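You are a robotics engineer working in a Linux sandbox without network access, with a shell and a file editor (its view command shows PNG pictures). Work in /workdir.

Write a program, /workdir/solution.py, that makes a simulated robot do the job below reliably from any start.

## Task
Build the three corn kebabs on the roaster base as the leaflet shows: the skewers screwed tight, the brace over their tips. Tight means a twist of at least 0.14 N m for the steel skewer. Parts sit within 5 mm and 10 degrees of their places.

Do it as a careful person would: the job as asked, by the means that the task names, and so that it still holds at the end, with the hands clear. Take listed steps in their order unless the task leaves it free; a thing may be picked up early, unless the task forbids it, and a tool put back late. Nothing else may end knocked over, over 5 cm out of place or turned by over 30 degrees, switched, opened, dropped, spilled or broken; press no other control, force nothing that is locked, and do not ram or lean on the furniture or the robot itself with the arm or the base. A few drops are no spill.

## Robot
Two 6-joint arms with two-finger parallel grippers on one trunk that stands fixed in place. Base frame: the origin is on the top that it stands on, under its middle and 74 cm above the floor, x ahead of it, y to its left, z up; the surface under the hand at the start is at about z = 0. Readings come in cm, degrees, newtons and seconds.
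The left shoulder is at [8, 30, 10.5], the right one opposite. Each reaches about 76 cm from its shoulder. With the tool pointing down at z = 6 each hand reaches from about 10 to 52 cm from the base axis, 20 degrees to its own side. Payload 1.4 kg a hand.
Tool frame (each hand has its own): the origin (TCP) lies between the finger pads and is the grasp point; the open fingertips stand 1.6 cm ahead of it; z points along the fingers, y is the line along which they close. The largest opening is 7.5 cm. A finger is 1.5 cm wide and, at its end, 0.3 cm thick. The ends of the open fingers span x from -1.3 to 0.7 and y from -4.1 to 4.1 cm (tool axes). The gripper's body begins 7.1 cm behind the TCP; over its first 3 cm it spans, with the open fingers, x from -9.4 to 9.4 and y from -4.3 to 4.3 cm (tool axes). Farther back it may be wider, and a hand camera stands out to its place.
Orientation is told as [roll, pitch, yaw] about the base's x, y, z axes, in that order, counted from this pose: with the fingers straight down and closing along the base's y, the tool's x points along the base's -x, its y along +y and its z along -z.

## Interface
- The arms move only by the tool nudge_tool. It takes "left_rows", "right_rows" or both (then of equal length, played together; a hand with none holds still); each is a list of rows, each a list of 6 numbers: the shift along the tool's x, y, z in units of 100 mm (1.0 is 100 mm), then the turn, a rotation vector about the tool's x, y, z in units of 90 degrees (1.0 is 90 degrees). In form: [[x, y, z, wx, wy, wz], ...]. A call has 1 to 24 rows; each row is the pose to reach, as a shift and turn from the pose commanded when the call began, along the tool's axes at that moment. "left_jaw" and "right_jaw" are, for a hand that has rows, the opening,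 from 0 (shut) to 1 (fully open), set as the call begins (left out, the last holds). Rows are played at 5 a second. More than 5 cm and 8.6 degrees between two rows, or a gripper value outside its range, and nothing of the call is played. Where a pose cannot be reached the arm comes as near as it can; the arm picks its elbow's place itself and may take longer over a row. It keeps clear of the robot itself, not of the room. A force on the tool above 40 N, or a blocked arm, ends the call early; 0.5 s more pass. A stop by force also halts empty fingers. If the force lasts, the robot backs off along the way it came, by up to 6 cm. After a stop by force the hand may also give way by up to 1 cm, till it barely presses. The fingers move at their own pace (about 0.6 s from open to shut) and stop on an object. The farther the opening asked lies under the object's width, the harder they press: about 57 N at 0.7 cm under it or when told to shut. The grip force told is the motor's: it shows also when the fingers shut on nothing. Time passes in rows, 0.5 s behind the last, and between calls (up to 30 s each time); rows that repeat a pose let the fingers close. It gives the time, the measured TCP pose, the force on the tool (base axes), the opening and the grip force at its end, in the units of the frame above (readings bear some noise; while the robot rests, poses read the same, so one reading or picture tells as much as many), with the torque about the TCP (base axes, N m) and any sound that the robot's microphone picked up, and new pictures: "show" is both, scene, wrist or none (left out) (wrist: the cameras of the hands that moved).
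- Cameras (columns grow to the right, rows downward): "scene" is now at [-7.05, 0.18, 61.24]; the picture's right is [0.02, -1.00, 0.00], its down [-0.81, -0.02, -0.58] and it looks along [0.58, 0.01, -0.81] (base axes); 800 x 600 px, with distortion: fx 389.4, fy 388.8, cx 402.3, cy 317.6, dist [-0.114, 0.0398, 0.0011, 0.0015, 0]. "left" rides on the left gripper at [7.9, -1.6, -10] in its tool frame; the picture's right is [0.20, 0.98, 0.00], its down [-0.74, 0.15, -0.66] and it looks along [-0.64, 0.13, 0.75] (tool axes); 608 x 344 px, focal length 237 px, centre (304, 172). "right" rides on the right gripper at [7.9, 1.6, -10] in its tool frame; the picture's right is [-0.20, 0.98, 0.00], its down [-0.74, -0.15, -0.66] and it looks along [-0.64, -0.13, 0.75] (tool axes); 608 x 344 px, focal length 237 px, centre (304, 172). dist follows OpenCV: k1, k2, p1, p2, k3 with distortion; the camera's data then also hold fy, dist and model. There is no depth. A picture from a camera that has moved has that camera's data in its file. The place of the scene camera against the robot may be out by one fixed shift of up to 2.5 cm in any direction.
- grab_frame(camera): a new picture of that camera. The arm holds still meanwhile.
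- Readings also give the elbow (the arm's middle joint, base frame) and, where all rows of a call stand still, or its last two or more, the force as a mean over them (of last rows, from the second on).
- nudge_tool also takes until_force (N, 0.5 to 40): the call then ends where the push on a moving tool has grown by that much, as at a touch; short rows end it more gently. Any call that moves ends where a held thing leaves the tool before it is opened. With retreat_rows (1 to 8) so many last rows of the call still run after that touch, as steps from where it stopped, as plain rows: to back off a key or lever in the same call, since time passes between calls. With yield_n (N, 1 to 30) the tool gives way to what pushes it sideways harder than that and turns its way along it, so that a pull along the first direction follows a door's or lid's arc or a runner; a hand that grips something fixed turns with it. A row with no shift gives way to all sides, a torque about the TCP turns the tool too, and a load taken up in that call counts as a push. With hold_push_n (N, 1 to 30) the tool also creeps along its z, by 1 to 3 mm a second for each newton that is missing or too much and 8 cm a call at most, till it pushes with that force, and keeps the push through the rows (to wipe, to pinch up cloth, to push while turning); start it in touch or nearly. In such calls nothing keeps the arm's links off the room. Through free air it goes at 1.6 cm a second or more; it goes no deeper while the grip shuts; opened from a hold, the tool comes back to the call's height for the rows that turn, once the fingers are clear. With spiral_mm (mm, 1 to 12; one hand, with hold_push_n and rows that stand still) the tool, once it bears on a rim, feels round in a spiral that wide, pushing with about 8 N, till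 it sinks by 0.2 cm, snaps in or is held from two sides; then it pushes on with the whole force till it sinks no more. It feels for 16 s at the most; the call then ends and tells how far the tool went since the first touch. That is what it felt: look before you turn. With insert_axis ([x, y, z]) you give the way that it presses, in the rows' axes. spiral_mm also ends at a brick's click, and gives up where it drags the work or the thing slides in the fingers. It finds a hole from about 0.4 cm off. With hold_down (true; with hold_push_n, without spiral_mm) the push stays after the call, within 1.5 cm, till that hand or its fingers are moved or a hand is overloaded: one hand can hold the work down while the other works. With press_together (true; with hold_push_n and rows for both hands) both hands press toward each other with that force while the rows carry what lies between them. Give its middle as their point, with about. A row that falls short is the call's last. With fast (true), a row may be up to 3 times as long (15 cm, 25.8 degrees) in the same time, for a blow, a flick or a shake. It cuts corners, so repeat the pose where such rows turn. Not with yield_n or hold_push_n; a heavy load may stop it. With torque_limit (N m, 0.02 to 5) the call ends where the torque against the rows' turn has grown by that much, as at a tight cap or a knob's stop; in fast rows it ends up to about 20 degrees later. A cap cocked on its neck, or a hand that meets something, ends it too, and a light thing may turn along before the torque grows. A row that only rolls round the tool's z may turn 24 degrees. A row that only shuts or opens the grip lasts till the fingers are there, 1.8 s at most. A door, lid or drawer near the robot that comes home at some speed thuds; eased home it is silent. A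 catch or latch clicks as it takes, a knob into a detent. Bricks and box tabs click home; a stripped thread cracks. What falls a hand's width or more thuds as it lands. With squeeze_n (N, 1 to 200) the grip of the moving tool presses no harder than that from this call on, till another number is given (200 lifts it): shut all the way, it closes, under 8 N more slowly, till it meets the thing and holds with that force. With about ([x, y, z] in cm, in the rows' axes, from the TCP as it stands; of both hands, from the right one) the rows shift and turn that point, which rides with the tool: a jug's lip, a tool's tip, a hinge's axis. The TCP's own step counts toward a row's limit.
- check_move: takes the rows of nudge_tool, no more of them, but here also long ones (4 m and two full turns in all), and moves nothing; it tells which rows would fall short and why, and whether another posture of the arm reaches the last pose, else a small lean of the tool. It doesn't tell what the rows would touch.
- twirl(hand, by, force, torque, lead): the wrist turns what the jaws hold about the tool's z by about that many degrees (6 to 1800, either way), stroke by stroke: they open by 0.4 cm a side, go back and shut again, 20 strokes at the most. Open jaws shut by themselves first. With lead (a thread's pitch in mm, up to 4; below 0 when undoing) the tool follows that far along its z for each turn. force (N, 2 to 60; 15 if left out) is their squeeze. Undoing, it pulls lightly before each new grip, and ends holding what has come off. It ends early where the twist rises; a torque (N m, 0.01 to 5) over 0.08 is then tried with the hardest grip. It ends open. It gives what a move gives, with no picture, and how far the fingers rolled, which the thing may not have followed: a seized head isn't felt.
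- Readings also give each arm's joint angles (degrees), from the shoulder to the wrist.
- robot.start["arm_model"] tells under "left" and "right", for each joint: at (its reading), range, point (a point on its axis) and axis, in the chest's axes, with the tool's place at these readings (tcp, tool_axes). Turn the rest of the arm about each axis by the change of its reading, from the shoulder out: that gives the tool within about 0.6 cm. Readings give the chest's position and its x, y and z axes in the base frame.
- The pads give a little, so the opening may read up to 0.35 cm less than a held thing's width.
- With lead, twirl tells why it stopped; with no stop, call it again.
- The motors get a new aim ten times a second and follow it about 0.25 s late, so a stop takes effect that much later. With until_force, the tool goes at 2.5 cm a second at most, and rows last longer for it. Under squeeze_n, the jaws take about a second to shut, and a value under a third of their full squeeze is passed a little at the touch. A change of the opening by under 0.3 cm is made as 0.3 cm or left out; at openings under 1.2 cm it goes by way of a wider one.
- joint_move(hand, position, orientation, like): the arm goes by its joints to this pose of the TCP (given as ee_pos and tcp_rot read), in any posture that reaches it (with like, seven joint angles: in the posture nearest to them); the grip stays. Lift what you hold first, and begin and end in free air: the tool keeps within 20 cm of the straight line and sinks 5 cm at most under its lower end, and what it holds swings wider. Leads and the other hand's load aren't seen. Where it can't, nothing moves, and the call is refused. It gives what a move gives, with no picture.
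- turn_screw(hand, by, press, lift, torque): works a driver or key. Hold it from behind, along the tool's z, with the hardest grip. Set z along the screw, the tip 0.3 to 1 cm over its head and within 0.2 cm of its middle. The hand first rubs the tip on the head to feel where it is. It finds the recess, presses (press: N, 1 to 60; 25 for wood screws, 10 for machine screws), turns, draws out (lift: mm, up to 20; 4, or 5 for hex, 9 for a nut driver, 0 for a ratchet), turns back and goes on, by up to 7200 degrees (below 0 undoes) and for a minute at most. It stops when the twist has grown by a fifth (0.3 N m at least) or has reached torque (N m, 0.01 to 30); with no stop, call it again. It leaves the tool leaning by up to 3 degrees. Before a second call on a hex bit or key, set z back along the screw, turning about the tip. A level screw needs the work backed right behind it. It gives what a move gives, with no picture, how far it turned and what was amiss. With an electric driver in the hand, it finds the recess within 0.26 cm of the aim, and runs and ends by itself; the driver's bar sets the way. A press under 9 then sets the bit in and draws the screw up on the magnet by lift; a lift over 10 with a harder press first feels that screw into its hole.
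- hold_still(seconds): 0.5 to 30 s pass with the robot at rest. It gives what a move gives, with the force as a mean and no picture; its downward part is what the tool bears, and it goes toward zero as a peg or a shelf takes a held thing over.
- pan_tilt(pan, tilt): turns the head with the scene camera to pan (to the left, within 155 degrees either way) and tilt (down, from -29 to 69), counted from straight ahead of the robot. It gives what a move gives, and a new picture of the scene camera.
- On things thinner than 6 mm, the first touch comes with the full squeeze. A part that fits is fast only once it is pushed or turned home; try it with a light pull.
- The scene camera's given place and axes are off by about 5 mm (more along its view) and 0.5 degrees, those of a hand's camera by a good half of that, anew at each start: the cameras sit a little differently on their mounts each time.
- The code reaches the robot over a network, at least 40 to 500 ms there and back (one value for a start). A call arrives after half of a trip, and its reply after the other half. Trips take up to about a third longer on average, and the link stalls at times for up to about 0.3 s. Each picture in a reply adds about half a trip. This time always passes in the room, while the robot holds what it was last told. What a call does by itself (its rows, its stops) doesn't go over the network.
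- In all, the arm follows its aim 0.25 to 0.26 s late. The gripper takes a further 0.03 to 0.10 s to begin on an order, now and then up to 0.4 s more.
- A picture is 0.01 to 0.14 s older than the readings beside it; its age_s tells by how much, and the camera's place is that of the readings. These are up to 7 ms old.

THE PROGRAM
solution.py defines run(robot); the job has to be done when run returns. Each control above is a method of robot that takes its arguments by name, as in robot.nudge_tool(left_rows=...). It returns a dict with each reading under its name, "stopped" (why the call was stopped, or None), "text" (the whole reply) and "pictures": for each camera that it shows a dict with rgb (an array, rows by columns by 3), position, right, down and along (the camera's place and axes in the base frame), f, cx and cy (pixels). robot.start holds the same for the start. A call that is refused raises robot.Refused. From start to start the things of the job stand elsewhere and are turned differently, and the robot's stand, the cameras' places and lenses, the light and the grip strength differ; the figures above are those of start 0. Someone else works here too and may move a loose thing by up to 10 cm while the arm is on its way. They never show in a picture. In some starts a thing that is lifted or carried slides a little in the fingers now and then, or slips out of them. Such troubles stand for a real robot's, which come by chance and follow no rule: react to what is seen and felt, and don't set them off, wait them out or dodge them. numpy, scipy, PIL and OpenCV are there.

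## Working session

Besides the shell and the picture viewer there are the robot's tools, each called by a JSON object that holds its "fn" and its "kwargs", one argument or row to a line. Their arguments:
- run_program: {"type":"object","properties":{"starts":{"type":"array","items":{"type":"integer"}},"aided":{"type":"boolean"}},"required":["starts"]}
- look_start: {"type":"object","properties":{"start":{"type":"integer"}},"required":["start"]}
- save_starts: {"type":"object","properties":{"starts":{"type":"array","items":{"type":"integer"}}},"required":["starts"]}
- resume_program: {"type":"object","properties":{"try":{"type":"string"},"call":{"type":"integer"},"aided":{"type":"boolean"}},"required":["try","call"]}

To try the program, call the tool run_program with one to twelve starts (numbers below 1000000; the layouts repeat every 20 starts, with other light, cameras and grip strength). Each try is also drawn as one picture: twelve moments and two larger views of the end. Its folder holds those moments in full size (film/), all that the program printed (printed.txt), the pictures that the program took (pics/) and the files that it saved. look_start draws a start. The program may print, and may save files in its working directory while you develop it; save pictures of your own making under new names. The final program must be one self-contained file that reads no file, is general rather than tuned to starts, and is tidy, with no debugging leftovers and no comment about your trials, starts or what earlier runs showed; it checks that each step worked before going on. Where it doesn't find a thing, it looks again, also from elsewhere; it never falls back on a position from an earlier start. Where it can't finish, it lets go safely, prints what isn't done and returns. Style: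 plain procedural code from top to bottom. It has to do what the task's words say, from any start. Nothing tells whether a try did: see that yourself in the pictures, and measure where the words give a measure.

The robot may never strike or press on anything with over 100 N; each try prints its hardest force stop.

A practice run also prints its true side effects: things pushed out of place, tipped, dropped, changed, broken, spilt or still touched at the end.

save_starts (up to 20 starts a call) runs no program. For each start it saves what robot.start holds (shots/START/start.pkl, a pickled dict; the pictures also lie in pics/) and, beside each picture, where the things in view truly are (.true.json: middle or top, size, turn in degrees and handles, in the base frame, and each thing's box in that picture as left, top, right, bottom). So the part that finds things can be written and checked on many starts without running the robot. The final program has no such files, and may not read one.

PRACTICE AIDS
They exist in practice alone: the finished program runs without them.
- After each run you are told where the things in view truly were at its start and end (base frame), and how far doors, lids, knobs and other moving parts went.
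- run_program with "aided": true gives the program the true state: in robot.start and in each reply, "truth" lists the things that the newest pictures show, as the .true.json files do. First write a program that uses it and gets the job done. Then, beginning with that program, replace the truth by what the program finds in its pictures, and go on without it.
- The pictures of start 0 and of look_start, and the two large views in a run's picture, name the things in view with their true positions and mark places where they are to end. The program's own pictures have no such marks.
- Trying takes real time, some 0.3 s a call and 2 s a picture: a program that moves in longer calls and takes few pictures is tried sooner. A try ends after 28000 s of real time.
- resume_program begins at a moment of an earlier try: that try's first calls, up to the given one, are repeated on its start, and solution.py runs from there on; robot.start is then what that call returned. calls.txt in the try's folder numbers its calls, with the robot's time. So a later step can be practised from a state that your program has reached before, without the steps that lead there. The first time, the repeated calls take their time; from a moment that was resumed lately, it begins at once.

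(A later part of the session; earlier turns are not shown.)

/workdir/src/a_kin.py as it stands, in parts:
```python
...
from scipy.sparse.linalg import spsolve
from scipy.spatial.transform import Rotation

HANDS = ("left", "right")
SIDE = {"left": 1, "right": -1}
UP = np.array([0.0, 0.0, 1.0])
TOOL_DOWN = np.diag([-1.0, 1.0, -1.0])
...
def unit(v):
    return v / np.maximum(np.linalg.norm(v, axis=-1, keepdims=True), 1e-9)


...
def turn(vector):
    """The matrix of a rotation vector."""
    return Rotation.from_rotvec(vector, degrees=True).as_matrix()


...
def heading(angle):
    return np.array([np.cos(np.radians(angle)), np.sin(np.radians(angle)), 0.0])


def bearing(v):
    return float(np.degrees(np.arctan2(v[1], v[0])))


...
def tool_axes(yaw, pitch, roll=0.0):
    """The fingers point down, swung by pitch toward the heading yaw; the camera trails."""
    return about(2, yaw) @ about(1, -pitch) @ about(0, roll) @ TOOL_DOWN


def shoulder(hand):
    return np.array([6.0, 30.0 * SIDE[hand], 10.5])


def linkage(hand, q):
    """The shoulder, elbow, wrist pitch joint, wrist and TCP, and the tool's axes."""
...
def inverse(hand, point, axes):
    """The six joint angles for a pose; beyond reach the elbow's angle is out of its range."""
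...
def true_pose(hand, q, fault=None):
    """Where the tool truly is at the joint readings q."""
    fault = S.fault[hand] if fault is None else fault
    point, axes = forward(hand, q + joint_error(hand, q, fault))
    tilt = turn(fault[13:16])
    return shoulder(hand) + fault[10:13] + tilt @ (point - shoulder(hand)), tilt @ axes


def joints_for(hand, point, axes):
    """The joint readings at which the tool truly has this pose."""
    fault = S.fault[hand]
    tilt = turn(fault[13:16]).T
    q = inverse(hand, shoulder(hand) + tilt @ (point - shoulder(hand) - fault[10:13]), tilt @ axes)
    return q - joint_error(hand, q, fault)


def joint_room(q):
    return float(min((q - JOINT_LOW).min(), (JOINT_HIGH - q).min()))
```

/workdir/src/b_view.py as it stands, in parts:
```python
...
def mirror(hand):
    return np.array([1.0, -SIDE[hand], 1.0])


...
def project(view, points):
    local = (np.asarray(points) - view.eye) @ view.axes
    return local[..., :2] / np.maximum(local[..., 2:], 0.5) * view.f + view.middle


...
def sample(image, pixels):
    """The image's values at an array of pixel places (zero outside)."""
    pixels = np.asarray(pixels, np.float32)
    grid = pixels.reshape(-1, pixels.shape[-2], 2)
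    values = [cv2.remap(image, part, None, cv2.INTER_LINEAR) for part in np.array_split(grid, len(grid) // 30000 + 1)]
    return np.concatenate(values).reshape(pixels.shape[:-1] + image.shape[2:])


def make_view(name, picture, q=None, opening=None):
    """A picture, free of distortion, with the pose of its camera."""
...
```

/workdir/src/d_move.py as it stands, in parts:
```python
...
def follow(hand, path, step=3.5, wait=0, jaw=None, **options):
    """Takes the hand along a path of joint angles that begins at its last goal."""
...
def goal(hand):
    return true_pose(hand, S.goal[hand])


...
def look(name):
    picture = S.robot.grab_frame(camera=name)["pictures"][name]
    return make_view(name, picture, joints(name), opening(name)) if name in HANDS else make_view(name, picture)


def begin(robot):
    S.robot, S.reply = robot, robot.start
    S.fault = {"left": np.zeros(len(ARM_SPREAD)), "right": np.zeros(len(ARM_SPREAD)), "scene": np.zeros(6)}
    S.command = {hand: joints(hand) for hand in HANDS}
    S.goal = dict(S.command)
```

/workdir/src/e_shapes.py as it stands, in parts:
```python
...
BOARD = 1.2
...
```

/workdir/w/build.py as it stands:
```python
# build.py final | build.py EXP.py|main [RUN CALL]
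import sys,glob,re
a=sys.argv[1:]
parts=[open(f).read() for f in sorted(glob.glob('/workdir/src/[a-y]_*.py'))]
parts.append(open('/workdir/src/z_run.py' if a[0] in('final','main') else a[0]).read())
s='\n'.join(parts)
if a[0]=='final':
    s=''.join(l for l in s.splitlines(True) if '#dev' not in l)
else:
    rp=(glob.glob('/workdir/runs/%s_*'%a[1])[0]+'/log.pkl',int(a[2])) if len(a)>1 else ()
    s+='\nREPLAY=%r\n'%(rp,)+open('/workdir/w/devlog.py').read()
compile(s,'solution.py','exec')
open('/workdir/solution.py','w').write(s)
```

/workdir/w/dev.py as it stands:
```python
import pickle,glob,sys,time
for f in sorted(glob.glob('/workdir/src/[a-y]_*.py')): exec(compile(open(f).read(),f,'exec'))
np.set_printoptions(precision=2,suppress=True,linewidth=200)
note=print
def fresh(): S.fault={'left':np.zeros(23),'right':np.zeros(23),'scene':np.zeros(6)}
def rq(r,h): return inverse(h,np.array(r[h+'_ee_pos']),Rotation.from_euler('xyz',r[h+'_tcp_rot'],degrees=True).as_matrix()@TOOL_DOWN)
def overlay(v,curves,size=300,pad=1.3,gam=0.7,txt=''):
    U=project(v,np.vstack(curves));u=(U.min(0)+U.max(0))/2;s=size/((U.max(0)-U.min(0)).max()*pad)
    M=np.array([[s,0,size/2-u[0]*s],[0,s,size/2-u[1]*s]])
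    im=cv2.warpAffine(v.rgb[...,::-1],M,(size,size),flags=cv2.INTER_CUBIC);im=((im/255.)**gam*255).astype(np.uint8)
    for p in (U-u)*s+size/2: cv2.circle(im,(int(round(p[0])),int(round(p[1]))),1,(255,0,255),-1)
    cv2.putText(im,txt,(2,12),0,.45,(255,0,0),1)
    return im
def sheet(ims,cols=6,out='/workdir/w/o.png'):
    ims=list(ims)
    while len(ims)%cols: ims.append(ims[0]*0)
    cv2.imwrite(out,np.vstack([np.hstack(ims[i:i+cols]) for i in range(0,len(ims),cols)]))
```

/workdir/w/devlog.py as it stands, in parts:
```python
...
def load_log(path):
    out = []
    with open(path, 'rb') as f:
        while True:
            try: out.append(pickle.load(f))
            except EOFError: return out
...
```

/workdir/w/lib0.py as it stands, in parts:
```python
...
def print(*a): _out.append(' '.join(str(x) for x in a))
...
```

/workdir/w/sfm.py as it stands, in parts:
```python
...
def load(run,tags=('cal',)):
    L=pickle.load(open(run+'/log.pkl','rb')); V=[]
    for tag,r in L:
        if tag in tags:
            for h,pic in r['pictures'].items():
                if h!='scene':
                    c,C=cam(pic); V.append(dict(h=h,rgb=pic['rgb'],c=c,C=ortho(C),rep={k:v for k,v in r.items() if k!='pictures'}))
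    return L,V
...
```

```bash
cd /workdir; awk '/#75 /{f=1} f' runs/008_start0/out.txt
```

```text
  #75 t350 nudge_tool r [29.61, -5.03, 11.13] F[-0.3, 0.7, 0.6] T[0.01, -0.02, 0.04] w1.98 g0 
  #76 t353 nudge_tool r [29.57, -4.97, 10.01] F[1.0, 1.3, 0.4] T[0.0, 0.01, 0.03] w4.49 g0 
Traceback (most recent call last):
  File "solution.py", line 738, in run
    try: _run(Tape(robot, *REPLAY))
         ~~~~^^^^^^^^^^^^^^^^^^^^^^
  File "solution.py", line 671, in run
    move(h,c+[0,0,9.5],tool_axes(-10,-22))
    ~~~~^^^^^^^^^^^^^^^^^^^^^^^^^^^^^^^^^^
  File "solution.py", line 538, in move
    raise Trouble(f"the {hand} hand does not reach {np.round(point)}")
<run_path>.Trouble: the right hand does not reach [29. -5. 10.]

cpu 0.701
```

```bash
cd /workdir; sed -i 's/tool_axes(-10,/tool_axes(-25,/' w/e8.py; python3 w/build.py w/e8.py 007 75
```

```text
(no output)
```

{"fn": "resume_program", "kwargs": {
  "try": "007_start0",
  "call": 75,
  "aided": true
}}

```text
start 0: the program ran to its end; ended at 441 s after 54 calls; force stops 0; side effects: none; picture: runs/009_start0/film.png
truly, at the start (base frame, cm): roaster base middle [32.3, -0.3, 1.2], turned -91.0 degrees; corn wheel middle [17.2, 22.6, 1.1], turned -91.0 degrees; corn wheel middle [23.6, 39.6, 1.8], turned 86.0 degrees; corn wheel middle [33.3, 38.7, 2.0], turned 150.0 degrees; zucchini round middle [24.8, -19.4, 2.1], turned -102.0 degrees; zucchini round middle [44.3, -19.9, 1.5], turned 102.0 degrees; zucchini round middle [44.0, -29.1, 1.7], turned -16.0 degrees; sausage round middle [38.4, -13.2, 1.7], turned -8.0 degrees; sausage round middle [30.4, -26.6, 2.2], turned -87.0 degrees; sausage round middle [12.9, -19.8, 1.0], turned -147.0 degrees; corn wheel middle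 [15.4, 30.6, 1.1], turned -167.0 degrees; corn wheel middle [30.7, 25.7, 2.3], turned -90.0 degrees; corn wheel middle [21.6, 14.8, 2.3], turned -99.0 degrees; skewer brace middle [45.9, 28.9, 3.2], turned -77.0 degrees; steel skewer middle [38.1, -18.4, 8.0], turned -87.0 degrees; steel skewer middle [38.4, -26.2, 8.0], turned -87.0 degrees
truly, at the end (base frame, cm): roaster base middle [32.2, -0.3, 1.2], turned -91.0 degrees; corn wheel middle [17.2, 22.6, 1.1], turned -91.0 degrees; corn wheel middle [23.6, 39.6, 1.8], turned 86.0 degrees; corn wheel middle [33.3, 38.7, 2.0], turned 150.0 degrees; zucchini round middle [24.8, -19.4, 2.1], turned -102.0 degrees; zucchini round middle [44.3, -19.9, 1.5], turned 102.0 degrees; zucchini round middle [44.0, -29.1, 1.7], turned -16.0 degrees; sausage round middle [38.4, -13.2, 1.7], turned -8.0 degrees; sausage round middle [30.4, -26.6, 2.2], turned -87.0 degrees; sausage round middle [12.9, -19.8, 1.0], turned -147.0 degrees; corn wheel middle [15.4, 30.6, 1.1], turned -167.0 degrees; corn wheel middle [30.7, 25.7, 2.3], turned -90.0 degrees; corn wheel middle [21.6, 14.8, 2.3], turned -99.0 degrees; skewer brace middle [45.9, 28.9, 3.2], turned -77.0 degrees; steel skewer middle [29.5, -4.8, 8.0], turned -63.0 degrees; steel skewer middle [38.4, -26.2, 8.0], turned -87.0 degrees
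```

```bash
cd /workdir; awk '/#75 /{f=1} f' runs/009_start0/out.txt | cut -c1-200
```

```text
  #75 t350 nudge_tool r [29.61, -5.03, 11.13] F[-0.3, 0.7, 0.6] T[0.01, -0.02, 0.04] w1.98 g0 
  #76 t354 nudge_tool r [29.55, -5.01, 9.98] F[0.9, 1.1, 0.2] T[-0.01, 0.01, 0.03] w4.49 g0 
  #77 t355 nudge_tool r [29.43, -5.07, 9.78] F[-1.1, 0.3, -0.4] T[0.0, -0.05, -0.02] w4.49 g0 
  #78 t357 nudge_tool r [29.56, -5.03, 5.45] F[0.3, 0.2, 1.2] T[-0.05, 0.02, -0.03] w4.49 g0 
  #80 t359 nudge_tool r [29.62, -4.96, 3.94] F[1.1, 0.2, 0.3] T[-0.03, 0.03, 0.01] w3.99 g0 
  #81 t360 nudge_tool r [29.52, -5.06, 3.75] F[1.8, 1.8, 0.5] T[-0.08, 0.0, 0.0] w3.99 g0 
  #82 t361 nudge_tool r [29.46, -5.01, 3.69] F[0.0, -0.2, 0.5] T[-0.04, 0.01, 0.02] w3.99 g0 
  #83 t362 nudge_tool r [29.39, -4.87, 3.79] F[-0.2, -0.5, -0.3] T[-0.02, -0.03, 0.03] w3.99 g0 
  #84 t364 nudge_tool r [29.58, -4.85, 3.87] F[0.3, 0.0, -0.9] T[0.01, -0.01, 0.01] w3.99 g0 
  #85 t365 nudge_tool r [29.51, -4.85, 3.81] F[-1.0, -1.7, 0.1] T[0.01, 0.01, 0.03] w3.99 g0 
  #87 t368 nudge_tool r [29.48, -4.89, 3.82] F[-0.6, -0.3, 0.1] T[0.03, -0.02, -0.01] w2.51 g43 
limit 0.15
  #88 t369 nudge_tool r [29.51, -4.95, 3.82] F[-2.0, -1.7, 0.2] T[0.06, -0.08, -0.21] w2.51 g43 stopped in row 3 (right hand): the torque grew by the amount asked; the commanded pose is now the measur
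      turned 1.601
      TRUE [([32.2, -0.3, 1.2], -91.0), ([29.6, -4.8, 8.0], -50.0)]
  #89 t371 nudge_tool r [29.6, -4.89, 3.87] F[-1.8, -1.4, 0.0] T[0.02, -0.02, -0.05] w4.03 g0 
      TRUE [([32.2, -0.3, 1.2], -91.0), ([29.6, -4.8, 8.0], -50.0)]
  #90 t372 nudge_tool r [29.59, -4.94, 3.9] F[-1.3, -0.2, -0.1] T[0.05, 0.0, -0.04] w4.03 g0 
  #91 t373 nudge_tool r [29.57, -4.93, 3.85] F[0.6, 0.3, -1.1] T[0.02, 0.02, -0.02] w4.03 g0 
  #92 t374 nudge_tool r [29.49, -5.0, 3.79] F[0.7, 0.4, -0.5] T[0.03, 0.0, -0.03] w4.03 g0 
  #93 t376 nudge_tool r [29.52, -4.9, 3.76] F[0.8, 0.9, -0.1] T[0.06, -0.01, -0.03] w2.51 g44 
limit 0.2
  #94 t379 nudge_tool r [29.57, -4.97, 3.75] F[-1.7, -1.1, -0.8] T[0.05, -0.07, -0.13] w2.51 g44 stopped in row 5 (right hand): the torque grew by the amount asked; the commanded pose is now the measu
      turned 4.693
      TRUE [([32.2, -0.3, 1.2], -91.0), ([29.6, -4.8, 8.0], -54.0)]
  #95 t380 nudge_tool r [29.64, -4.93, 3.8] F[-0.8, 0.2, 0.0] T[0.02, 0.01, -0.02] w4.03 g0 
      TRUE [([32.2, -0.3, 1.2], -91.0), ([29.6, -4.8, 8.0], -54.0)]
  #96 t382 nudge_tool r [29.6, -4.91, 3.92] F[0.0, -0.2, -0.3] T[0.01, 0.03, -0.05] w4.03 g0 
  #97 t383 nudge_tool r [29.46, -4.97, 3.77] F[-3.7, -2.9, -0.1] T[0.01, 0.0, -0.04] w4.03 g0 
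  #98 t385 nudge_tool r [29.54, -4.92, 3.77] F[1.0, 0.3, 0.5] T[-0.1, 0.0, -0.02] w2.54 g43 
limit 0.27
  #99 t389 nudge_tool r [29.58, -4.96, 3.7] F[2.4, 1.4, 0.6] T[-0.32, 0.03, 0.32] w2.51 g44 
      turned 18.109
      TRUE [([32.2, -0.3, 1.2], -91.0), ([29.5, -4.8, 8.0], -63.0)]
  #100 t391 nudge_tool r [29.57, -4.94, 3.69] F[0.7, -0.3, 0.5] T[-0.03, -0.02, 0.05] w4.03 g0 
      TRUE [([32.2, -0.3, 1.2], -91.0), ([29.6, -4.8, 8.0], -63.0)]
  #101 t393 nudge_tool r [29.59, -5.0, 3.9] F[-3.3, -1.6, -0.4] T[0.05, 0.0, 0.02] w4.03 g0 
  #102 t394 nudge_tool r [29.5, -4.84, 3.92] F[0.4, -1.0, 0.9] T[-0.03, 0.03, 0.02] w4.03 g0 
  #103 t395 nudge_tool r [29.51, -4.89, 3.65] F[-2.5, -1.3, -0.2] T[0.07, -0.04, 0.02] w4.03 g0 
  #104 t396 nudge_tool r [29.63, -5.03, 3.73] F[2.4, 1.5, -0.1] T[0.0, 0.01, -0.02] w4.03 g0 
  #105 t397 nudge_tool r [29.5, -4.92, 3.71] F[0.2, 0.4, 0.3] T[-0.02, 0.03, 0.02] w4.03 g0 
  #106 t398 nudge_tool r [29.45, -4.98, 3.75] F[1.0, 1.1, 0.5] T[-0.03, 0.01, -0.05] w4.03 g0 
  #107 t401 nudge_tool r [29.47, -4.91, 3.76] F[-0.5, 0.9, 0.1] T[0.02, 0.05, -0.1] w2.51 g44 
limit 0.35
  #108 t402 nudge_tool r [29.53, -4.96, 3.73] F[-2.4, -1.1, -0.7] T[0.12, -0.06, -0.15] w2.51 g44 stopped in row 4 (right hand): the torque grew by the amount asked; the commanded pose is now the meas
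      turned 0.694
      TRUE [([32.2, -0.3, 1.2], -91.0), ([29.6, -4.8, 8.0], -63.0)]
  #109 t404 nudge_tool r [29.54, -4.96, 3.74] F[-0.9, -0.6, 0.6] T[-0.03, -0.04, 0.01] w4.03 g0 
      TRUE [([32.2, -0.3, 1.2], -91.0), ([29.6, -4.8, 8.0], -63.0)]
  #110 t405 nudge_tool r [29.6, -4.9, 3.91] F[0.2, -0.3, 0.6] T[0.0, 0.03, -0.02] w4.03 g0 
  #111 t406 nudge_tool r [29.58, -4.88, 3.89] F[2.4, 2.0, -0.7] T[-0.01, 0.03, 0.02] w4.03 g0 
  #112 t407 nudge_tool r [29.56, -5.03, 3.72] F[-0.8, -0.7, 0.0] T[0.0, -0.02, 0.0] w4.03 g0 
  #113 t408 nudge_tool r [29.46, -4.94, 3.74] F[0.1, 0.0, -0.4] T[-0.01, 0.01, 0.0] w4.03 g0 
  #114 t409 nudge_tool r [29.51, -5.02, 3.74] F[1.0, 0.2, 0.3] T[0.02, 0.0, 0.01] w4.03 g0 
  #115 t410 nudge_tool r [29.47, -4.97, 3.72] F[0.6, -0.9, 0.8] T[0.01, 0.0, -0.02] w4.03 g0 
  #116 t413 nudge_tool r [29.48, -4.91, 3.76] F[0.3, -0.3, 1.8] T[-0.03, 0.0, 0.02] w2.51 g43 
limit 0.5
  #117 t417 nudge_tool r [29.59, -4.98, 3.66] F[0.9, 0.5, 0.4] T[-0.23, 0.02, 0.34] w2.51 g43 
      turned 17.508
      TRUE [([32.2, -0.3, 1.2], -91.0), ([29.5, -4.8, 8.0], -63.0)]
  #118 t419 nudge_tool r [29.74, -4.93, 3.66] F[0.5, 0.6, -0.7] T[-0.03, -0.02, 0.05] w4.03 g0 
      TRUE [([32.2, -0.3, 1.2], -91.0), ([29.5, -4.8, 8.0], -63.0)]
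  #119 t420 nudge_tool r [29.6, -4.97, 3.92] F[-1.1, -0.9, -0.1] T[0.02, -0.01, -0.03] w4.03 g0 
  #120 t422 nudge_tool r [29.53, -4.94, 3.83] F[0.7, 0.2, 0.3] T[0.03, 0.04, -0.06] w4.03 g0 
  #121 t424 nudge_tool r [29.5, -4.91, 3.79] F[1.0, -0.6, 0.2] T[-0.13, 0.1, 0.09] w2.51 g41 
limit 0.7
  #122 t428 nudge_tool r [29.54, -4.94, 3.7] F[0.6, -0.4, 0.0] T[-0.07, -0.05, 0.25] w2.51 g42 
      turned 18.211
      TRUE [([32.2, -0.3, 1.2], -91.0), ([29.5, -4.8, 8.0], -63.0)]
  #123 t430 nudge_tool r [29.63, -4.97, 3.76] F[0.0, -0.4, -0.1] T[-0.01, -0.04, 0.02] w4.03 g0 
      TRUE [([32.2, -0.3, 1.2], -91.0), ([29.5, -4.8, 8.0], -63.0)]
  #124 t432 nudge_tool r [29.58, -4.95, 3.94] F[-0.9, -0.5, 0.0] T[-0.01, 0.01, -0.03] w4.03 g0 
  #125 t433 nudge_tool r [29.49, -4.96, 3.78] F[-1.9, -0.4, -1.0] T[-0.01, 0.03, 0.04] w4.03 g0 
  #126 t435 nudge_tool r [29.45, -4.92, 3.78] F[-0.9, -0.4, 0.1] T[0.05, 0.0, 0.02] w2.51 g43 
limit 1.0
  #127 t438 nudge_tool r [29.52, -4.92, 3.73] F[2.9, 0.6, 0.6] T[-0.19, 0.07, 0.25] w2.51 g42 
      turned 18.816
      TRUE [([32.2, -0.3, 1.2], -91.0), ([29.5, -4.8, 8.0], -63.0)]
  #128 t440 nudge_tool r [29.5, -4.97, 3.72] F[-0.1, 0.9, 0.3] T[-0.02, -0.02, 0.0] w4.03 g0 
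      TRUE [([32.2, -0.3, 1.2], -91.0), ([29.5, -4.8, 8.0], -63.0)]
cpu 1.062
```

```bash
cd /workdir
cat > w/t3.py <<'E'
exec(open('w/dev.py').read())
exec(open('w/devlog.py').read().split('_run = run')[0])
L=load_log(sys.argv[1]+'/log.pkl');h='right'
def tp(r): return np.array(r[h+'_ee_pos']),Rotation.from_euler('xyz',r[h+'_tcp_rot'],degrees=True).as_matrix()@TOOL_DOWN
c=tp(L[0][2]);qm0=inverse(h,*c);qc0=qm0
for n,(name,kw,r) in enumerate(L[1:],1):
    if 'time' not in r: continue
    if name=='nudge_tool' and not r['stopped']:
        row=np.array(kw[h+'_rows'][-1]);c=(c[0]+c[1]@row[:3]*10,c[1]@turn(row[3:]*90))
    else: c=tp(r)
    qc,qm=inverse(h,*c),inverse(h,*tp(r))
    if int(sys.argv[2])<=n<=int(sys.argv[3]): print(n,len(kw.get(h+'_rows',[])),'dcmd',qc-qc0,'dmeas',qm-qm0,'err',qm-qc)
    qc0,qm0=qc,qm
E
python3 w/t3.py runs/009_start0 17 36;python3 w/t3.py runs/009_start0 78 87; python3 w/t3.py runs/009_start0 100 116
```

```text
17 4 dcmd [ 0.    0.41 -7.42  7.01 -0.01 -0.  ] dmeas [-0.16  0.95 -7.87  7.13  0.01  0.16] err [ 0.06  0.18  0.08 -0.27 -0.04  0.05]
19 7 dcmd [27.23  0.79 -1.17  0.39 -0.01 -2.12] dmeas [26.95  0.45 -0.89  0.52  0.09 -1.95] err [-0.22 -0.16  0.36 -0.14  0.06  0.22]
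20 3 dcmd [-0.   -0.39  3.78 -3.38  0.    0.  ] dmeas [ 0.03 -0.17  3.23 -3.04 -0.1  -0.03] err [-0.18  0.06 -0.19  0.2  -0.04  0.19]
21 1 dcmd [ 0.18 -0.06  0.19 -0.2  -0.04 -0.19] dmeas [ 0.13  0.03  0.22 -0.16  0.01 -0.13] err [-0.24  0.15 -0.16  0.24 -0.    0.24]
22 1 dcmd [ 0.05 -0.09 -0.03 -0.04 -0.04 -0.05] dmeas [ 0.01  0.1  -0.06  0.06  0.01  0.09] err [-0.28  0.34 -0.19  0.34  0.05  0.39]
23 1 dcmd [ 0.04 -0.19  0.03 -0.1  -0.05 -0.15] dmeas [ 0.07 -0.13  0.11 -0.48  0.06 -0.07] err [-0.25  0.4  -0.11 -0.04  0.16  0.46]
24 1 dcmd [-0.03 -0.06 -0.08  0.38 -0.11 -0.07] dmeas [ 0.1  -0.15  0.18  0.18 -0.19 -0.4 ] err [-0.11  0.31  0.15 -0.24  0.08  0.13]
25 1 dcmd [-0.13  0.09 -0.26  0.2   0.08  0.33] dmeas [-0.12 -0.03  0.04  0.1  -0.09  0.02] err [-0.1   0.19  0.46 -0.35 -0.08 -0.18]
29 1 dcmd [-0.01  0.31 -0.   -0.31 -0.01  0.01] dmeas [ 0.12  0.04 -0.03 -0.11 -0.01 -0.02] err [ 0.03 -0.09  0.43 -0.15 -0.09 -0.2 ]
30 1 dcmd [-0.   -0.04  0.79 -0.83 -0.01  0.  ] dmeas [-0.14 -0.08  0.35 -0.67  0.07  0.04] err [-0.11 -0.12 -0.01  0.01 -0.01 -0.16]
31 1 dcmd [-0.   -0.04  0.62 -0.58 -0.01  0.  ] dmeas [ 0.08  0.03  0.57 -0.5   0.01  0.12] err [-0.03 -0.06 -0.06  0.1   0.   -0.05]
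32 1 dcmd [-0.   -0.03  0.61 -0.58 -0.01  0.  ] dmeas [-0.02 -0.01  0.77 -0.76  0.    0.02] err [-0.05 -0.04  0.1  -0.08  0.01 -0.03]
33 1 dcmd [-0.   -0.03  0.6  -0.58 -0.01  0.  ] dmeas [ 0.03  0.03  0.88 -0.8  -0.09  0.07] err [-0.02  0.02  0.37 -0.3  -0.07  0.04]
34 1 dcmd [-0.   -0.02  0.59 -0.57 -0.01  0.  ] dmeas [ 0.08  0.02  0.04 -0.06  0.    0.02] err [ 0.06  0.05 -0.18  0.21 -0.07  0.06]
35 1 dcmd [-0.   -0.01  0.59 -0.57 -0.01  0.  ] dmeas [-0.06  0.01 -0.04  0.03 -0.   -0.04] err [ 0.    0.08 -0.81  0.81 -0.06  0.02]
36 1 dcmd [-0.   -0.01  0.58 -0.57 -0.01  0.  ] dmeas [-0.02 -0.75  1.   -0.95  0.05  0.02] err [-0.02 -0.66 -0.38  0.43 -0.01  0.04]
78 4 dcmd [-0.    2.    7.31 -9.32 -0.    0.  ] dmeas [-0.08  2.48  6.33 -8.38  0.06  0.11] err [ 0.05 -0.17 -0.52  0.66 -0.53 -0.1 ]
80 3 dcmd [-0.    0.93  1.85 -2.78 -0.    0.  ] dmeas [-0.09  1.2   1.82 -2.98  0.36  0.27] err [-0.04  0.09 -0.55  0.46 -0.17  0.17]
81 1 dcmd [ 0.04 -0.09  0.55 -0.46  0.17 -0.17] dmeas [-0.06 -0.2   0.77 -0.58  0.01 -0.04] err [-0.14 -0.01 -0.33  0.33 -0.34  0.31]
82 1 dcmd [ 0.1   0.1  -0.22  0.13  0.17 -0.13] dmeas [ 0.15  0.09 -0.   -0.02 -0.05 -0.02] err [-0.09 -0.02 -0.12  0.18 -0.55  0.42]
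83 1 dcmd [-0.05  0.01 -0.22  0.15  0.22 -0.11] dmeas [ 0.04 -0.03 -0.01  0.04  0.49 -0.23] err [-0.01 -0.07  0.09  0.08 -0.28  0.3 ]
84 1 dcmd [-0.09  0.05 -0.21  0.1  -0.27  0.12] dmeas [-0.15  0.1  -0.41  0.14 -0.01 -0.1 ] err [-0.07 -0.01 -0.1   0.12 -0.02  0.08]
85 1 dcmd [ 0.06 -0.06  0.2  -0.03 -0.26  0.22] dmeas [ 0.18 -0.03  0.1  -0.05 -0.26 -0.06] err [ 0.04  0.02 -0.2   0.1  -0.02 -0.19]
87 5 dcmd [0. 0. 0. 0. 0. 0.] dmeas [-0.01 -0.06  0.08  0.02 -0.02  0.12] err [ 0.03 -0.04 -0.12  0.12 -0.04 -0.08]
100 2 dcmd [0. 0. 0. 0. 0. 0.] dmeas [ 0.01  0.1  -0.08  0.21 -0.   -0.68] err [ 0.21  0.25 -0.44 -0.02 -0.75  1.06]
101 5 dcmd [  2.2    8.48 -12.81  10.71  -2.84  18.7 ] dmeas [  1.76   8.08 -12.35  10.74  -1.92  17.74] err [-0.23 -0.15  0.02  0.    0.17  0.11]
102 1 dcmd [ 0.23  0.15 -0.02 -0.   -0.17 -0.11] dmeas [ 0.32 -0.02 -0.06 -0.09  0.01  0.11] err [-0.13 -0.32 -0.03 -0.08  0.34  0.34]
103 1 dcmd [-0.1   0.17  0.04  0.09 -0.17 -0.22] dmeas [ 0.    0.53 -0.14  0.08 -0.22 -0.13] err [-0.03  0.04 -0.21 -0.09  0.3   0.43]
104 1 dcmd [-0.1  -0.36  0.19  0.01  0.05 -0.09] dmeas [-0.3  -0.06 -0.09  0.2  -0.04 -0.07] err [-0.23  0.34 -0.49  0.11  0.21  0.45]
105 1 dcmd [ 0.2  -0.3   0.28 -0.2   0.08 -0.02] dmeas [ 0.28 -0.01  0.06 -0.03 -0.02 -0.16] err [-0.15  0.62 -0.71  0.28  0.11  0.31]
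106 1 dcmd [-0.08 -0.29  0.22 -0.17  0.11  0.14] dmeas [-0.04 -0.49  0.58 -0.43 -0.01  0.02] err [-0.11  0.43 -0.35  0.02 -0.01  0.19]
107 5 dcmd [0. 0. 0. 0. 0. 0.] dmeas [-0.01  0.02 -0.01 -0.11  0.2  -0.03] err [-0.12  0.45 -0.36 -0.09  0.19  0.16]
108 12 dcmd [-0.26 -0.01  0.29 -0.74  0.11 -0.5 ] dmeas [-0.14 -0.46  0.65 -0.65 -0.07 -0.66] err [0. 0. 0. 0. 0. 0.]
109 2 dcmd [0. 0. 0. 0. 0. 0.] dmeas [-0.02 -0.03  0.02 -0.02  0.02 -0.08] err [-0.02 -0.03  0.02 -0.02  0.02 -0.08]
110 1 dcmd [ 0.11  0.64 -1.    1.02 -0.01  0.8 ] dmeas [ 0.1   0.55 -1.17  1.02  0.    0.87] err [-0.04 -0.12 -0.15 -0.02  0.03 -0.02]
111 1 dcmd [ 0.04  0.12  0.15  0.02 -0.03  0.02] dmeas [ 0.05  0.04 -0.01 -0.01 -0.01  0.05] err [-0.02 -0.2  -0.31 -0.05  0.05  0.02]
112 1 dcmd [-0.02  0.08  0.16  0.03 -0.02 -0.03] dmeas [-0.15  0.31  0.03  0.15 -0.09  0.19] err [-0.15  0.02 -0.44  0.07 -0.03  0.24]
113 1 dcmd [ 0.13 -0.22  0.13 -0.12  0.07 -0.23] dmeas [ 0.2  -0.1   0.11 -0.09  0.06 -0.02] err [-0.08  0.14 -0.46  0.1  -0.04  0.44]
114 1 dcmd [-0.07 -0.12  0.02 -0.03  0.01 -0.2 ] dmeas [-0.16  0.1  -0.11  0.19 -0.01 -0.07] err [-0.17  0.35 -0.58  0.32 -0.06  0.58]
115 1 dcmd [ 0.1  -0.22  0.13 -0.22  0.02 -0.13] dmeas [ 0.1   0.02  0.01 -0.02 -0.02 -0.18] err [-0.16  0.59 -0.69  0.52 -0.1   0.53]
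116 5 dcmd [0. 0. 0. 0. 0. 0.] dmeas [ 0.01  0.04 -0.12  0.05  0.14 -0.02] err [-0.15  0.63 -0.81  0.57  0.04  0.5 ]
```

```bash
cd /workdir; cat > src/f_room.py <<'E'

# ---------------------------------------------------------------- keeping clear of things

def box(xs, ys, zs):
    return [[x, y, z] for x in xs for y in ys for z in zs]


# Convex parts of the right hand in tool axes; a finger is given as when it is shut.
FINGER_WAIST = box((-3.6, 0.9), (0, 1.2), (-2.6,))
FINGER_PARTS = [ConvexHull(box((-1.0, 0.9), (0, 0.35), (1.6,)) + FINGER_WAIST),
                ConvexHull(FINGER_WAIST + box((-9.4, 0.9), (0, 2.3), (-5.5, -7.1)))]
BODY_PARTS = [ConvexHull(box((-9.4, 0.9), (-4.3, 4.3), (-6.4, -10.2))),
              ConvexHull(box((-8, -0.8), (-2, 2), (-10, -20)) + box((-6.4, -2.4), (-3.6, 3.6), (-10, -20))),
              ConvexHull(box((6.8, 10), (0.1, 3.3), (-9.1, -12.3))),
              ConvexHull(box((-2,), (-0.2, 0.8), (-11, -12.1)) + box((7,), (1, 2), (-10.8, -11.9)))]
BODY_CORNERS = np.vstack([part.points for part in BODY_PARTS + FINGER_PARTS[1:]])
NOTHING = np.zeros((0, 4))


def balls(points, radius):
    """Obstacles are balls: rows of a middle and a radius."""
    return np.c_[np.reshape(points, (-1, 3)), np.broadcast_to(radius, len(np.reshape(points, (-1, 3))))]


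def clearance(hand, q, width, obstacles, load=NOTHING):
    """The least gap between the obstacles and the arm with its load (balls in tool axes)."""
    points, _ = linkage(hand, q)
    point, axes = true_pose(hand, q)
    gaps = [point[2] + (BODY_CORNERS @ axes[2]).min() - BOARD]
    local = (obstacles[:, :3] - point) @ axes * mirror(hand)
    folded = np.c_[local[:, 0], abs(local[:, 1]) - width / 2, local[:, 2]]
    for parts, places in ((BODY_PARTS, local), (FINGER_PARTS, folded)):
        for part in parts:
            gaps.append(((places @ part.equations[:, :3].T + part.equations[:, 3]).max(1) - obstacles[:, 3]).min())
    limbs = np.vstack([balls(np.linspace(points[1], points[2], 5), 4.0), balls(points[3], 4.0),
                       balls(point + load[:, :3] @ axes.T, load[:, 3])])
    gaps.append((cdist(limbs[:, :3], obstacles[:, :3]) - limbs[:, 3:] - obstacles[:, 3]).min())
    return min(gaps)


def lowest(hand, q, load):
    """The height of the fingertips or of their load, whichever is lower."""
    point, axes = true_pose(hand, q)
    return min(point[2] + 1.6 * axes[2, 2] - 4 * abs(axes[2, 1]), *(point[2] + load[:, :3] @ axes[2] - load[:, 3]))
E
sed -i 's/^from scipy.spatial.transform import Rotation/from scipy.spatial import ConvexHull\nfrom scipy.spatial.distance import cdist\nfrom scipy.spatial.transform import Rotation/' src/a_kin.py
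cat > w/t2.py <<'E'
exec(open('w/dev.py').read())
fresh()
exec(open('/tmp/sv.py').read())
obs=np.vstack([balls([[x,y,13.7] for x in np.arange(36,52,1.5) for y in np.arange(-45,2,1.5)],1.0),balls([[x,y,3] for x in np.arange(10,56,2) for y in np.arange(-60,30,2)],2.0),balls([[48+.58*z+1,y,z] for z in range(0,30,2) for y in range(-30,40,2)],1.0)])
h='right';Q=[]
for b,r,z,yaw,pitch in SURVEY:
    b,yaw=-SIDE[h]*b,-SIDE[h]*yaw
    p=shoulder(h)*[1,1,0]+r*heading(b)+z*UP;q=joints_for(h,p,tool_axes(b+yaw,pitch))
    m=min(clearance(h,x,7.5,obs) for x in np.linspace(Q[-1],q,12)) if Q else 0
    Q.append(q);print(p,q,round(joint_room(q),1),round(clearance(h,q,7.5,obs),1),round(m,1))
# coverage
G=np.array([[x,y,2.5] for x in np.arange(56,8,-2) for y in np.arange(14,-62,-2)]);cnt=np.zeros(len(G))
for q in Q:
    v=make_view(h,dict(rgb=np.zeros((344,608,3),np.uint8),cx=304,cy=172,f=237,right=[1,0,0],down=[0,1,0],along=[0,0,1],position=[0,0,0]),q,7.5)
    u=project(v,G);cnt+=(sample(v.free,u[None])[0]>.5)&((G-v.eye)@v.axes[:,2]>3)&(unit(v.eye-G)[:,2]>.6)
for row in cnt.reshape(24,-1): print(''.join('%x'%c for c in row.astype(int)))
E
cat > /tmp/sv.py <<'E'
SURVEY=[(-10,24,20,0,20),(-35,24,16,0,0),(-35,34,19,10,20),(-20,33,16.5,-70,8),(-15,16,12,0,-15),(0,24,16,0,0),(0,33,18.5,0,15),(15,37,18.5,-40,25),
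(10,33,17,80,15),(25,42,19,20,35),(30,30,26,-20,30),(42,40,18,-25,28),(45,33,17,30,12),(35,25,16,-60,0),(50,17,12,10,-12),(-10,24,20,0,20)]
E
python3 w/t2.py
```

```text
[ 29.64 -34.17  20.  ] [-10.   -13.23  98.77  74.46   0.     0.  ] 13.5 5.0 0
[ 25.66 -43.77  16.  ] [-35.     2.99  93.56  83.45   0.     0.  ] 4.6 4.1 3.7
[ 33.85 -49.5   19.  ] [-35.48   7.82  81.14  71.35   3.57   9.86] 16.7 2.2 1.8
[ 37.01 -41.29  16.5 ] [-23.26  14.48  78.06  84.28  -7.35 -66.54] 3.7 0.1 0.1
[ 21.45 -34.14  12.  ] [-15.    -1.29 111.48  84.82  -0.     0.  ] 3.2 1.7 -0.8
[ 30. -30.  16.] [ 0.    2.99 93.56 83.45  0.   -0.  ] 4.6 3.6 1.3
[ 39.  -30.   18.5] [ 0.   10.08 79.08 75.84  0.   -0.  ] 12.2 1.6 0.9
[ 41.74 -20.42  18.5 ] [ 18.23  12.91  76.61  71.71 -16.82 -40.43] 16.3 1.3 1.1
[ 38.5  -24.27  17.  ] [ 9.91 13.15 78.28 85.93 14.77 79.75] 2.1 0.3 0.3
[ 44.06 -12.25  19.  ] [21.81 12.63 79.45 55.16 13.05 19.34] 32.8 1.6 0.3
[ 31.98 -15.    26.  ] [ 33.42  -3.64  78.23  77.5  -11.46 -20.56] 10.5 9.1 1.6
[35.73 -3.23 18.  ] [ 44.6   14.68  76.71  63.38 -12.56 -24.78] 24.6 0.9 0.9
[29.33 -6.67 17.  ] [45.72 12.47 79.44 77.59  5.84 28.74] 10.4 1.5 0.9
[ 26.48 -15.66  16.  ] [ 27.03   0.95  95.68  83.38   0.   -52.03] 4.6 4.0 1.5
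[ 16.93 -16.98  12.  ] [ 53.13  -1.98 110.95  82.94  -1.42   6.72] 5.1 4.6 3.7
[ 29.64 -34.17  20.  ] [-10.   -13.23  98.77  74.46   0.     0.  ] 13.5 5.0 3.6
00000000023334555445433111111111111100
00000001222456665534444222222232121110
00000112333456665445555553223333222220
00001234556657655567776888773333322221
00022255566766688779887888885533342111
00223455666666879879997788886555443111
0222344565778888788a988778986655633221
22235555446998889889a88888897667774433
1122443334566778aa89b88898988677777433
11223333445554578756788878987777777643
01112222334444444776767678887777777763
01111222234445444554565677777676777653
01111112245534444555335667777655566665
11111112334444444555322467987655555664
11111122233435444555423456576555555554
00000122222434433454433446554555544443
00011222222234444443334444553333565553
01111122222123444443333333354334445543
11111111221112234443333233334333443221
01111111111112223343332233333333333221
01111111100011222322322233332233332221
01111111100000122212112233332223222221
00111111000011111210111123332221222221
00111112111111111100011111332111122221
```

```bash
cd /workdir; cat > /tmp/sv.py <<'E'
SURVEY=[(-10,24,20,0,20),(-35,24,16,0,0),(-35,34,20,10,22),(-20,26,17,-70,10),(-15,16,12.5,0,-15),(0,23,16.5,0,0),(0,33,20,0,20),(15,37,20.5,-40,30),
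(10,25,17,80,15),(25,42,20.5,20,35),(30,30,26,-20,30),(42,40,20,-25,32),(47,33,18.5,30,18),(35,25,16,-60,0),(50,17,12.5,10,-12),(-10,24,20,0,20)]
E
python3 w/t2.py | head -16
cat > src/g_survey.py <<'E'

# ---------------------------------------------------------------- looking over the table

# Where a hand looks from: bearing (inward) and distance from its foot, height, yaw (inward) and pitch.
REST = (-10, 24, 20, 0, 20)
SURVEY = [(-35, 24, 16, 0, 0), (-35, 34, 20, 10, 22), (-20, 26, 17, -70, 10), (-15, 16, 12.5, 0, -15),
          (0, 23, 16.5, 0, 0), (0, 33, 20, 0, 20), (15, 37, 20.5, -40, 30), (10, 25, 17, 80, 15),
          (25, 42, 20.5, 20, 35), (30, 30, 26, -20, 30), (42, 40, 20, -25, 32), (47, 33, 18.5, 30, 18),
          (35, 25, 16, -60, 0), (50, 17, 12.5, 10, -12)]


def stance(hand, swing, distance, height, yaw, pitch):
    swing, yaw = -SIDE[hand] * swing, -SIDE[hand] * yaw
    point = shoulder(hand) * [1, 1, 0] + distance * heading(swing) + height * UP
    return joints_for(hand, point, tool_axes(swing + yaw, pitch))


def rising(hand, point, axes, height):
    """A path straight up; the fingers swing outward as far as the wrist needs it."""
    path, outward = [], bearing(point - shoulder(hand))
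    for z in np.linspace(point[2], height, int(abs(height - point[2])) + 2)[1:]:
        for _ in range(40):
            q = joints_for(hand, np.r_[point[:2], z], axes)
            if joint_room(q) > 2:
                break
            axes = turn(2 * heading(outward - 90)) @ axes
        path.append(q)
    return path


def survey():
    """Pictures from many postures of both arms, and from the head with the arms here and there."""
    for hand in HANDS:
        follow(hand, rising(hand, *goal(hand), 20), step=2.5)
        follow(hand, [stance(hand, *REST)])
    views = [look("scene")]
    for hand in HANDS:
        for number, place in enumerate(SURVEY + [REST]):
            follow(hand, [stance(hand, *place)], step=4.5)
            views.append(look(hand))
            if number in (1, 12):
                views.append(look("scene"))
    return views
E
cat > w/e10.py <<'E'
def run(robot):
    begin(robot)
    survey()
E
python3 w/build.py w/e10.py
```

```text
[ 29.64 -34.17  20.  ] [-10.   -13.23  98.77  74.46   0.     0.  ] 13.5 5.0 0
[ 25.66 -43.77  16.  ] [-35.     2.99  93.56  83.45   0.     0.  ] 4.6 4.1 3.7
[ 33.85 -49.5   20.  ] [-35.67   6.49  80.65  71.2    3.98   9.91] 16.8 3.0 2.2
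[ 30.43 -38.89  17.  ] [-22.93  -1.68  94.85  82.9   -9.2  -66.75] 5.1 0.7 0.7
[ 21.45 -34.14  12.5 ] [-15.    -1.41 110.44  85.96  -0.     0.  ] 2.0 1.8 0.7
[ 29.  -30.   16.5] [ 0.    0.95 94.53 84.52  0.   -0.  ] 3.5 4.7 1.6
[ 39. -30.  20.] [ 0.    6.05 80.81 73.14  0.   -0.  ] 14.9 2.8 1.8
[ 41.74 -20.42  20.5 ] [ 19.93  10.45  76.04  71.28 -20.68 -40.83] 16.7 2.7 2.4
[ 30.62 -25.66  17.  ] [ 9.88 -4.6  97.44 84.53 14.77 79.78] 3.5 0.5 0.5
[ 44.06 -12.25  20.5 ] [21.81 13.48 74.88 58.87 13.05 19.34] 29.1 2.8 0.5
[ 31.98 -15.    26.  ] [ 33.42  -3.64  78.23  77.5  -11.46 -20.56] 10.5 9.1 2.8
[35.73 -3.23 20.  ] [ 45.47  12.15  76.42  62.66 -14.63 -24.7 ] 25.3 2.3 2.3
[28.51 -5.87 18.5 ] [46.15  8.12 81.48 74.81  9.12 29.6 ] 13.2 2.9 2.2
[ 26.48 -15.66  16.  ] [ 27.03   0.95  95.68  83.38   0.   -52.03] 4.6 4.0 2.6
[ 16.93 -16.98  12.5 ] [ 53.13  -2.07 109.9   84.09  -1.42   6.72] 3.9 5.1 4.0
[ 29.64 -34.17  20.  ] [-10.   -13.23  98.77  74.46   0.     0.  ] 13.5 5.0 3.7
```

{"fn": "run_program", "kwargs": {
  "starts": [0,1,2,4],
  "aided": true
}}

```text
start 0: the program ran to its end; ended at 111 s after 69 calls; force stops 0; side effects: none; picture: runs/010_start0/film.png
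truly, at the start (base frame, cm): roaster base middle [32.3, -0.3, 1.2], turned -91.0 degrees; corn wheel middle [17.2, 22.6, 1.1], turned -91.0 degrees; corn wheel middle [23.6, 39.6, 1.8], turned 86.0 degrees; corn wheel middle [33.3, 38.7, 2.0], turned 150.0 degrees; zucchini round middle [24.8, -19.4, 2.1], turned -102.0 degrees; zucchini round middle [44.3, -19.9, 1.5], turned 102.0 degrees; zucchini round middle [44.0, -29.1, 1.7], turned -16.0 degrees; sausage round middle [38.4, -13.2, 1.7], turned -8.0 degrees; sausage round middle [30.4, -26.6, 2.2], turned -87.0 degrees; sausage round middle [12.9, -19.8, 1.0], turned -147.0 degrees; corn wheel middle [15.4, 30.6, 1.1], turned -167.0 degrees; corn wheel middle [30.7, 25.7, 2.3], turned -90.0 degrees; corn wheel middle [21.6, 14.8, 2.3], turned -99.0 degrees; skewer brace middle [45.9, 28.9, 3.2], turned -77.0 degrees; steel skewer middle [38.1, -18.4, 8.0], turned -87.0 degrees; steel skewer middle [38.4, -26.2, 8.0], turned -87.0 degrees
truly, at the end (base frame, cm): roaster base middle [32.3, -0.3, 1.2], turned -91.0 degrees; corn wheel middle [17.2, 22.6, 1.1], turned -91.0 degrees; corn wheel middle [23.6, 39.6, 1.8], turned 86.0 degrees; corn wheel middle [33.3, 38.7, 2.0], turned 150.0 degrees; zucchini round middle [24.8, -19.4, 2.1], turned -102.0 degrees; zucchini round middle [44.3, -19.9, 1.5], turned 102.0 degrees; zucchini round middle [44.0, -29.1, 1.7], turned -16.0 degrees; sausage round middle [38.4, -13.2, 1.7], turned -8.0 degrees; sausage round middle [30.4, -26.6, 2.2], turned -87.0 degrees; sausage round middle [12.9, -19.8, 1.0], turned -147.0 degrees; corn wheel middle [15.4, 30.6, 1.1], turned -167.0 degrees; corn wheel middle [30.7, 25.7, 2.3], turned -90.0 degrees; corn wheel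 middle [21.6, 14.8, 2.3], turned -99.0 degrees; skewer brace middle [45.9, 28.9, 3.2], turned -77.0 degrees; steel skewer middle [38.1, -18.4, 8.0], turned -87.0 degrees; steel skewer middle [38.4, -26.2, 8.0], turned -87.0 degrees

start 1: the program ran to its end; ended at 112 s after 69 calls; force stops 0; side effects: none; picture: runs/010_start1/film.png
truly, at the start (base frame, cm): roaster base middle [36.1, 7.4, 1.2], turned -91.0 degrees; corn wheel middle [45.2, 24.8, 2.3], turned 151.0 degrees; corn wheel middle [17.5, 23.0, 1.1], turned -175.0 degrees; zucchini round middle [51.6, -25.6, 0.9], turned 180.0 degrees; zucchini round middle [49.8, -7.5, 1.6], turned 133.0 degrees; zucchini round middle [30.0, -22.2, 2.1], turned -148.0 degrees; sausage round middle [50.7, -17.2, 1.0], turned 122.0 degrees; sausage round middle [36.4, -17.0, 2.2], turned -87.0 degrees; sausage round middle [39.4, -24.7, 2.2], turned 49.0 degrees; corn wheel middle [35.6, 49.4, 1.9], turned 68.0 degrees; corn wheel middle [34.6, 36.2, 2.3], turned -93.0 degrees; corn wheel middle [29.1, 25.0, 2.3], turned -161.0 degrees; skewer brace middle [51.3, 40.4, 3.2], turned -76.0 degrees; steel skewer middle [43.9, -8.8, 8.0], turned -87.0 degrees; steel skewer middle [44.3, -16.6, 8.0], turned -87.0 degrees; steel skewer middle [44.7, -24.4, 8.0], turned -87.0 degrees
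truly, at the end (base frame, cm): roaster base middle [36.1, 7.4, 1.2], turned -91.0 degrees; corn wheel middle [23.3, 44.1, 2.0], turned -180.0 degrees; corn wheel middle [45.2, 24.8, 2.3], turned 151.0 degrees; corn wheel middle [17.5, 23.0, 1.1], turned -175.0 degrees; zucchini round middle [51.6, -25.6, 0.9], turned 180.0 degrees; zucchini round middle [49.8, -7.5, 1.6], turned 133.0 degrees; zucchini round middle [30.0, -22.2, 2.1], turned -148.0 degrees; sausage round middle [50.7, -17.2, 1.0], turned 122.0 degrees; sausage round middle [36.4, -17.0, 2.2], turned -87.0 degrees; sausage round middle [39.4, -24.7, 2.2], turned 49.0 degrees; corn wheel middle [35.6, 49.4, 1.9], turned 68.0 degrees; corn wheel middle [34.6, 36.2, 2.3], turned -93.0 degrees; corn wheel middle [29.1, 25.0, 2.3], turned -161.0 degrees; skewer brace middle [51.3, 40.4, 3.2], turned -76.0 degrees; steel skewer middle [43.9, -8.8, 8.0], turned -87.0 degrees; steel skewer middle [44.3, -16.6, 8.0], turned -87.0 degrees

start 2: the program ran to its end; ended at 92 s after 69 calls; force stops 0; side effects: none; picture: runs/010_start2/film.png
truly, at the start (base frame, cm): roaster base middle [39.3, 4.6, 1.2], turned -92.0 degrees; corn wheel middle [18.8, 31.5, 1.1], turned 161.0 degrees; corn wheel middle [35.6, 46.9, 1.1], turned 13.0 degrees; corn wheel middle [17.7, 19.3, 1.1], turned -112.0 degrees; zucchini round middle [38.2, -9.8, 2.1], turned 18.0 degrees; zucchini round middle [19.7, -12.0, 0.9], turned 35.0 degrees; zucchini round middle [24.9, -34.8, 1.6], turned -162.0 degrees; sausage round middle [50.4, -11.2, 1.0], turned -174.0 degrees; sausage round middle [36.0, -21.5, 2.2], turned -90.0 degrees; sausage round middle [20.0, -20.3, 1.0], turned 18.0 degrees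; corn wheel middle [44.0, 20.1, 2.3], turned -167.0 degrees; corn wheel middle [34.4, 30.0, 2.3], turned -90.0 degrees; corn wheel middle [30.2, 37.3, 2.3], turned 168.0 degrees; skewer brace middle [47.9, 36.6, 3.2], turned -16.0 degrees; steel skewer middle [44.0, -13.7, 8.0], turned -90.0 degrees; steel skewer middle [44.0, -21.5, 8.0], turned -90.0 degrees
truly, at the end (base frame, cm): roaster base middle [39.3, 4.6, 1.2], turned -92.0 degrees; corn wheel middle [18.8, 31.5, 1.1], turned 161.0 degrees; corn wheel middle [35.6, 46.9, 1.1], turned 13.0 degrees; corn wheel middle [17.7, 19.3, 1.1], turned -112.0 degrees; zucchini round middle [38.2, -9.8, 2.1], turned 18.0 degrees; zucchini round middle [19.7, -12.0, 0.9], turned 35.0 degrees; zucchini round middle [24.9, -34.8, 1.6], turned -162.0 degrees; sausage round middle [50.4, -11.2, 1.0], turned -174.0 degrees; sausage round middle [36.0, -21.5, 2.2], turned -90.0 degrees; sausage round middle [20.0, -20.3, 1.0], turned 18.0 degrees; corn wheel middle [44.0, 20.1, 2.3], turned -167.0 degrees; corn wheel middle [34.4, 30.0, 2.3], turned -90.0 degrees; corn wheel middle [30.2, 37.3, 2.3], turned 168.0 degrees; skewer brace middle [47.9, 36.6, 3.2], turned -16.0 degrees; steel skewer middle [44.0, -13.7, 8.0], turned -90.0 degrees; steel skewer middle [44.0, -21.5, 8.0], turned -90.0 degrees

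start 4: the program ran to its end; ended at 109 s after 69 calls; force stops 0; side effects: none; picture: runs/010_start4/film.png
truly, at the start (base frame, cm): roaster base middle [39.8, 8.5, 1.2], turned -94.0 degrees; corn wheel middle [29.2, 52.4, 1.1], turned 63.0 degrees; corn wheel middle [38.3, 50.4, 1.1], turned -32.0 degrees; corn wheel middle [46.5, 24.4, 2.3], turned 39.0 degrees; zucchini round middle [19.5, -6.8, 0.9], turned 2.0 degrees; zucchini round middle [32.8, -23.5, 2.1], turned 46.0 degrees; zucchini round middle [24.8, -16.3, 0.9], turned -79.0 degrees; sausage round middle [24.0, -31.7, 1.0], turned 16.0 degrees; sausage round middle [39.7, -17.1, 2.2], turned -90.0 degrees; sausage round middle [53.2, -16.1, 1.7], turned -131.0 degrees; corn wheel middle [20.8, 32.2, 1.1], turned -68.0 degrees; corn wheel middle [34.4, 35.0, 2.3], turned -90.0 degrees; corn wheel middle [23.0, 21.4, 1.8], turned -2.0 degrees; skewer brace middle [46.1, 36.6, 3.2], turned -99.0 degrees; steel skewer middle [47.7, -9.3, 8.0], turned -90.0 degrees; steel skewer middle [47.7, -17.1, 8.0], turned -90.0 degrees
truly, at the end (base frame, cm): roaster base middle [39.8, 8.5, 1.2], turned -94.0 degrees; corn wheel middle [29.2, 52.4, 1.1], turned 63.0 degrees; corn wheel middle [38.3, 50.4, 1.1], turned -32.0 degrees; corn wheel middle [46.5, 24.4, 2.3], turned 39.0 degrees; zucchini round middle [19.5, -6.8, 0.9], turned 2.0 degrees; zucchini round middle [32.8, -23.5, 2.1], turned 46.0 degrees; zucchini round middle [24.8, -16.3, 0.9], turned -79.0 degrees; sausage round middle [24.0, -31.7, 1.0], turned 16.0 degrees; sausage round middle [39.7, -17.1, 2.2], turned -90.0 degrees; sausage round middle [53.2, -16.1, 1.7], turned -131.0 degrees; corn wheel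 middle [20.8, 32.2, 1.1], turned -68.0 degrees; corn wheel middle [34.4, 35.0, 2.3], turned -90.0 degrees; corn wheel middle [23.0, 21.4, 1.8], turned -2.0 degrees; skewer brace middle [46.1, 36.6, 3.2], turned -99.0 degrees; steel skewer middle [47.7, -9.3, 8.0], turned -90.0 degrees; steel skewer middle [47.7, -17.1, 8.0], turned -90.0 degrees
```

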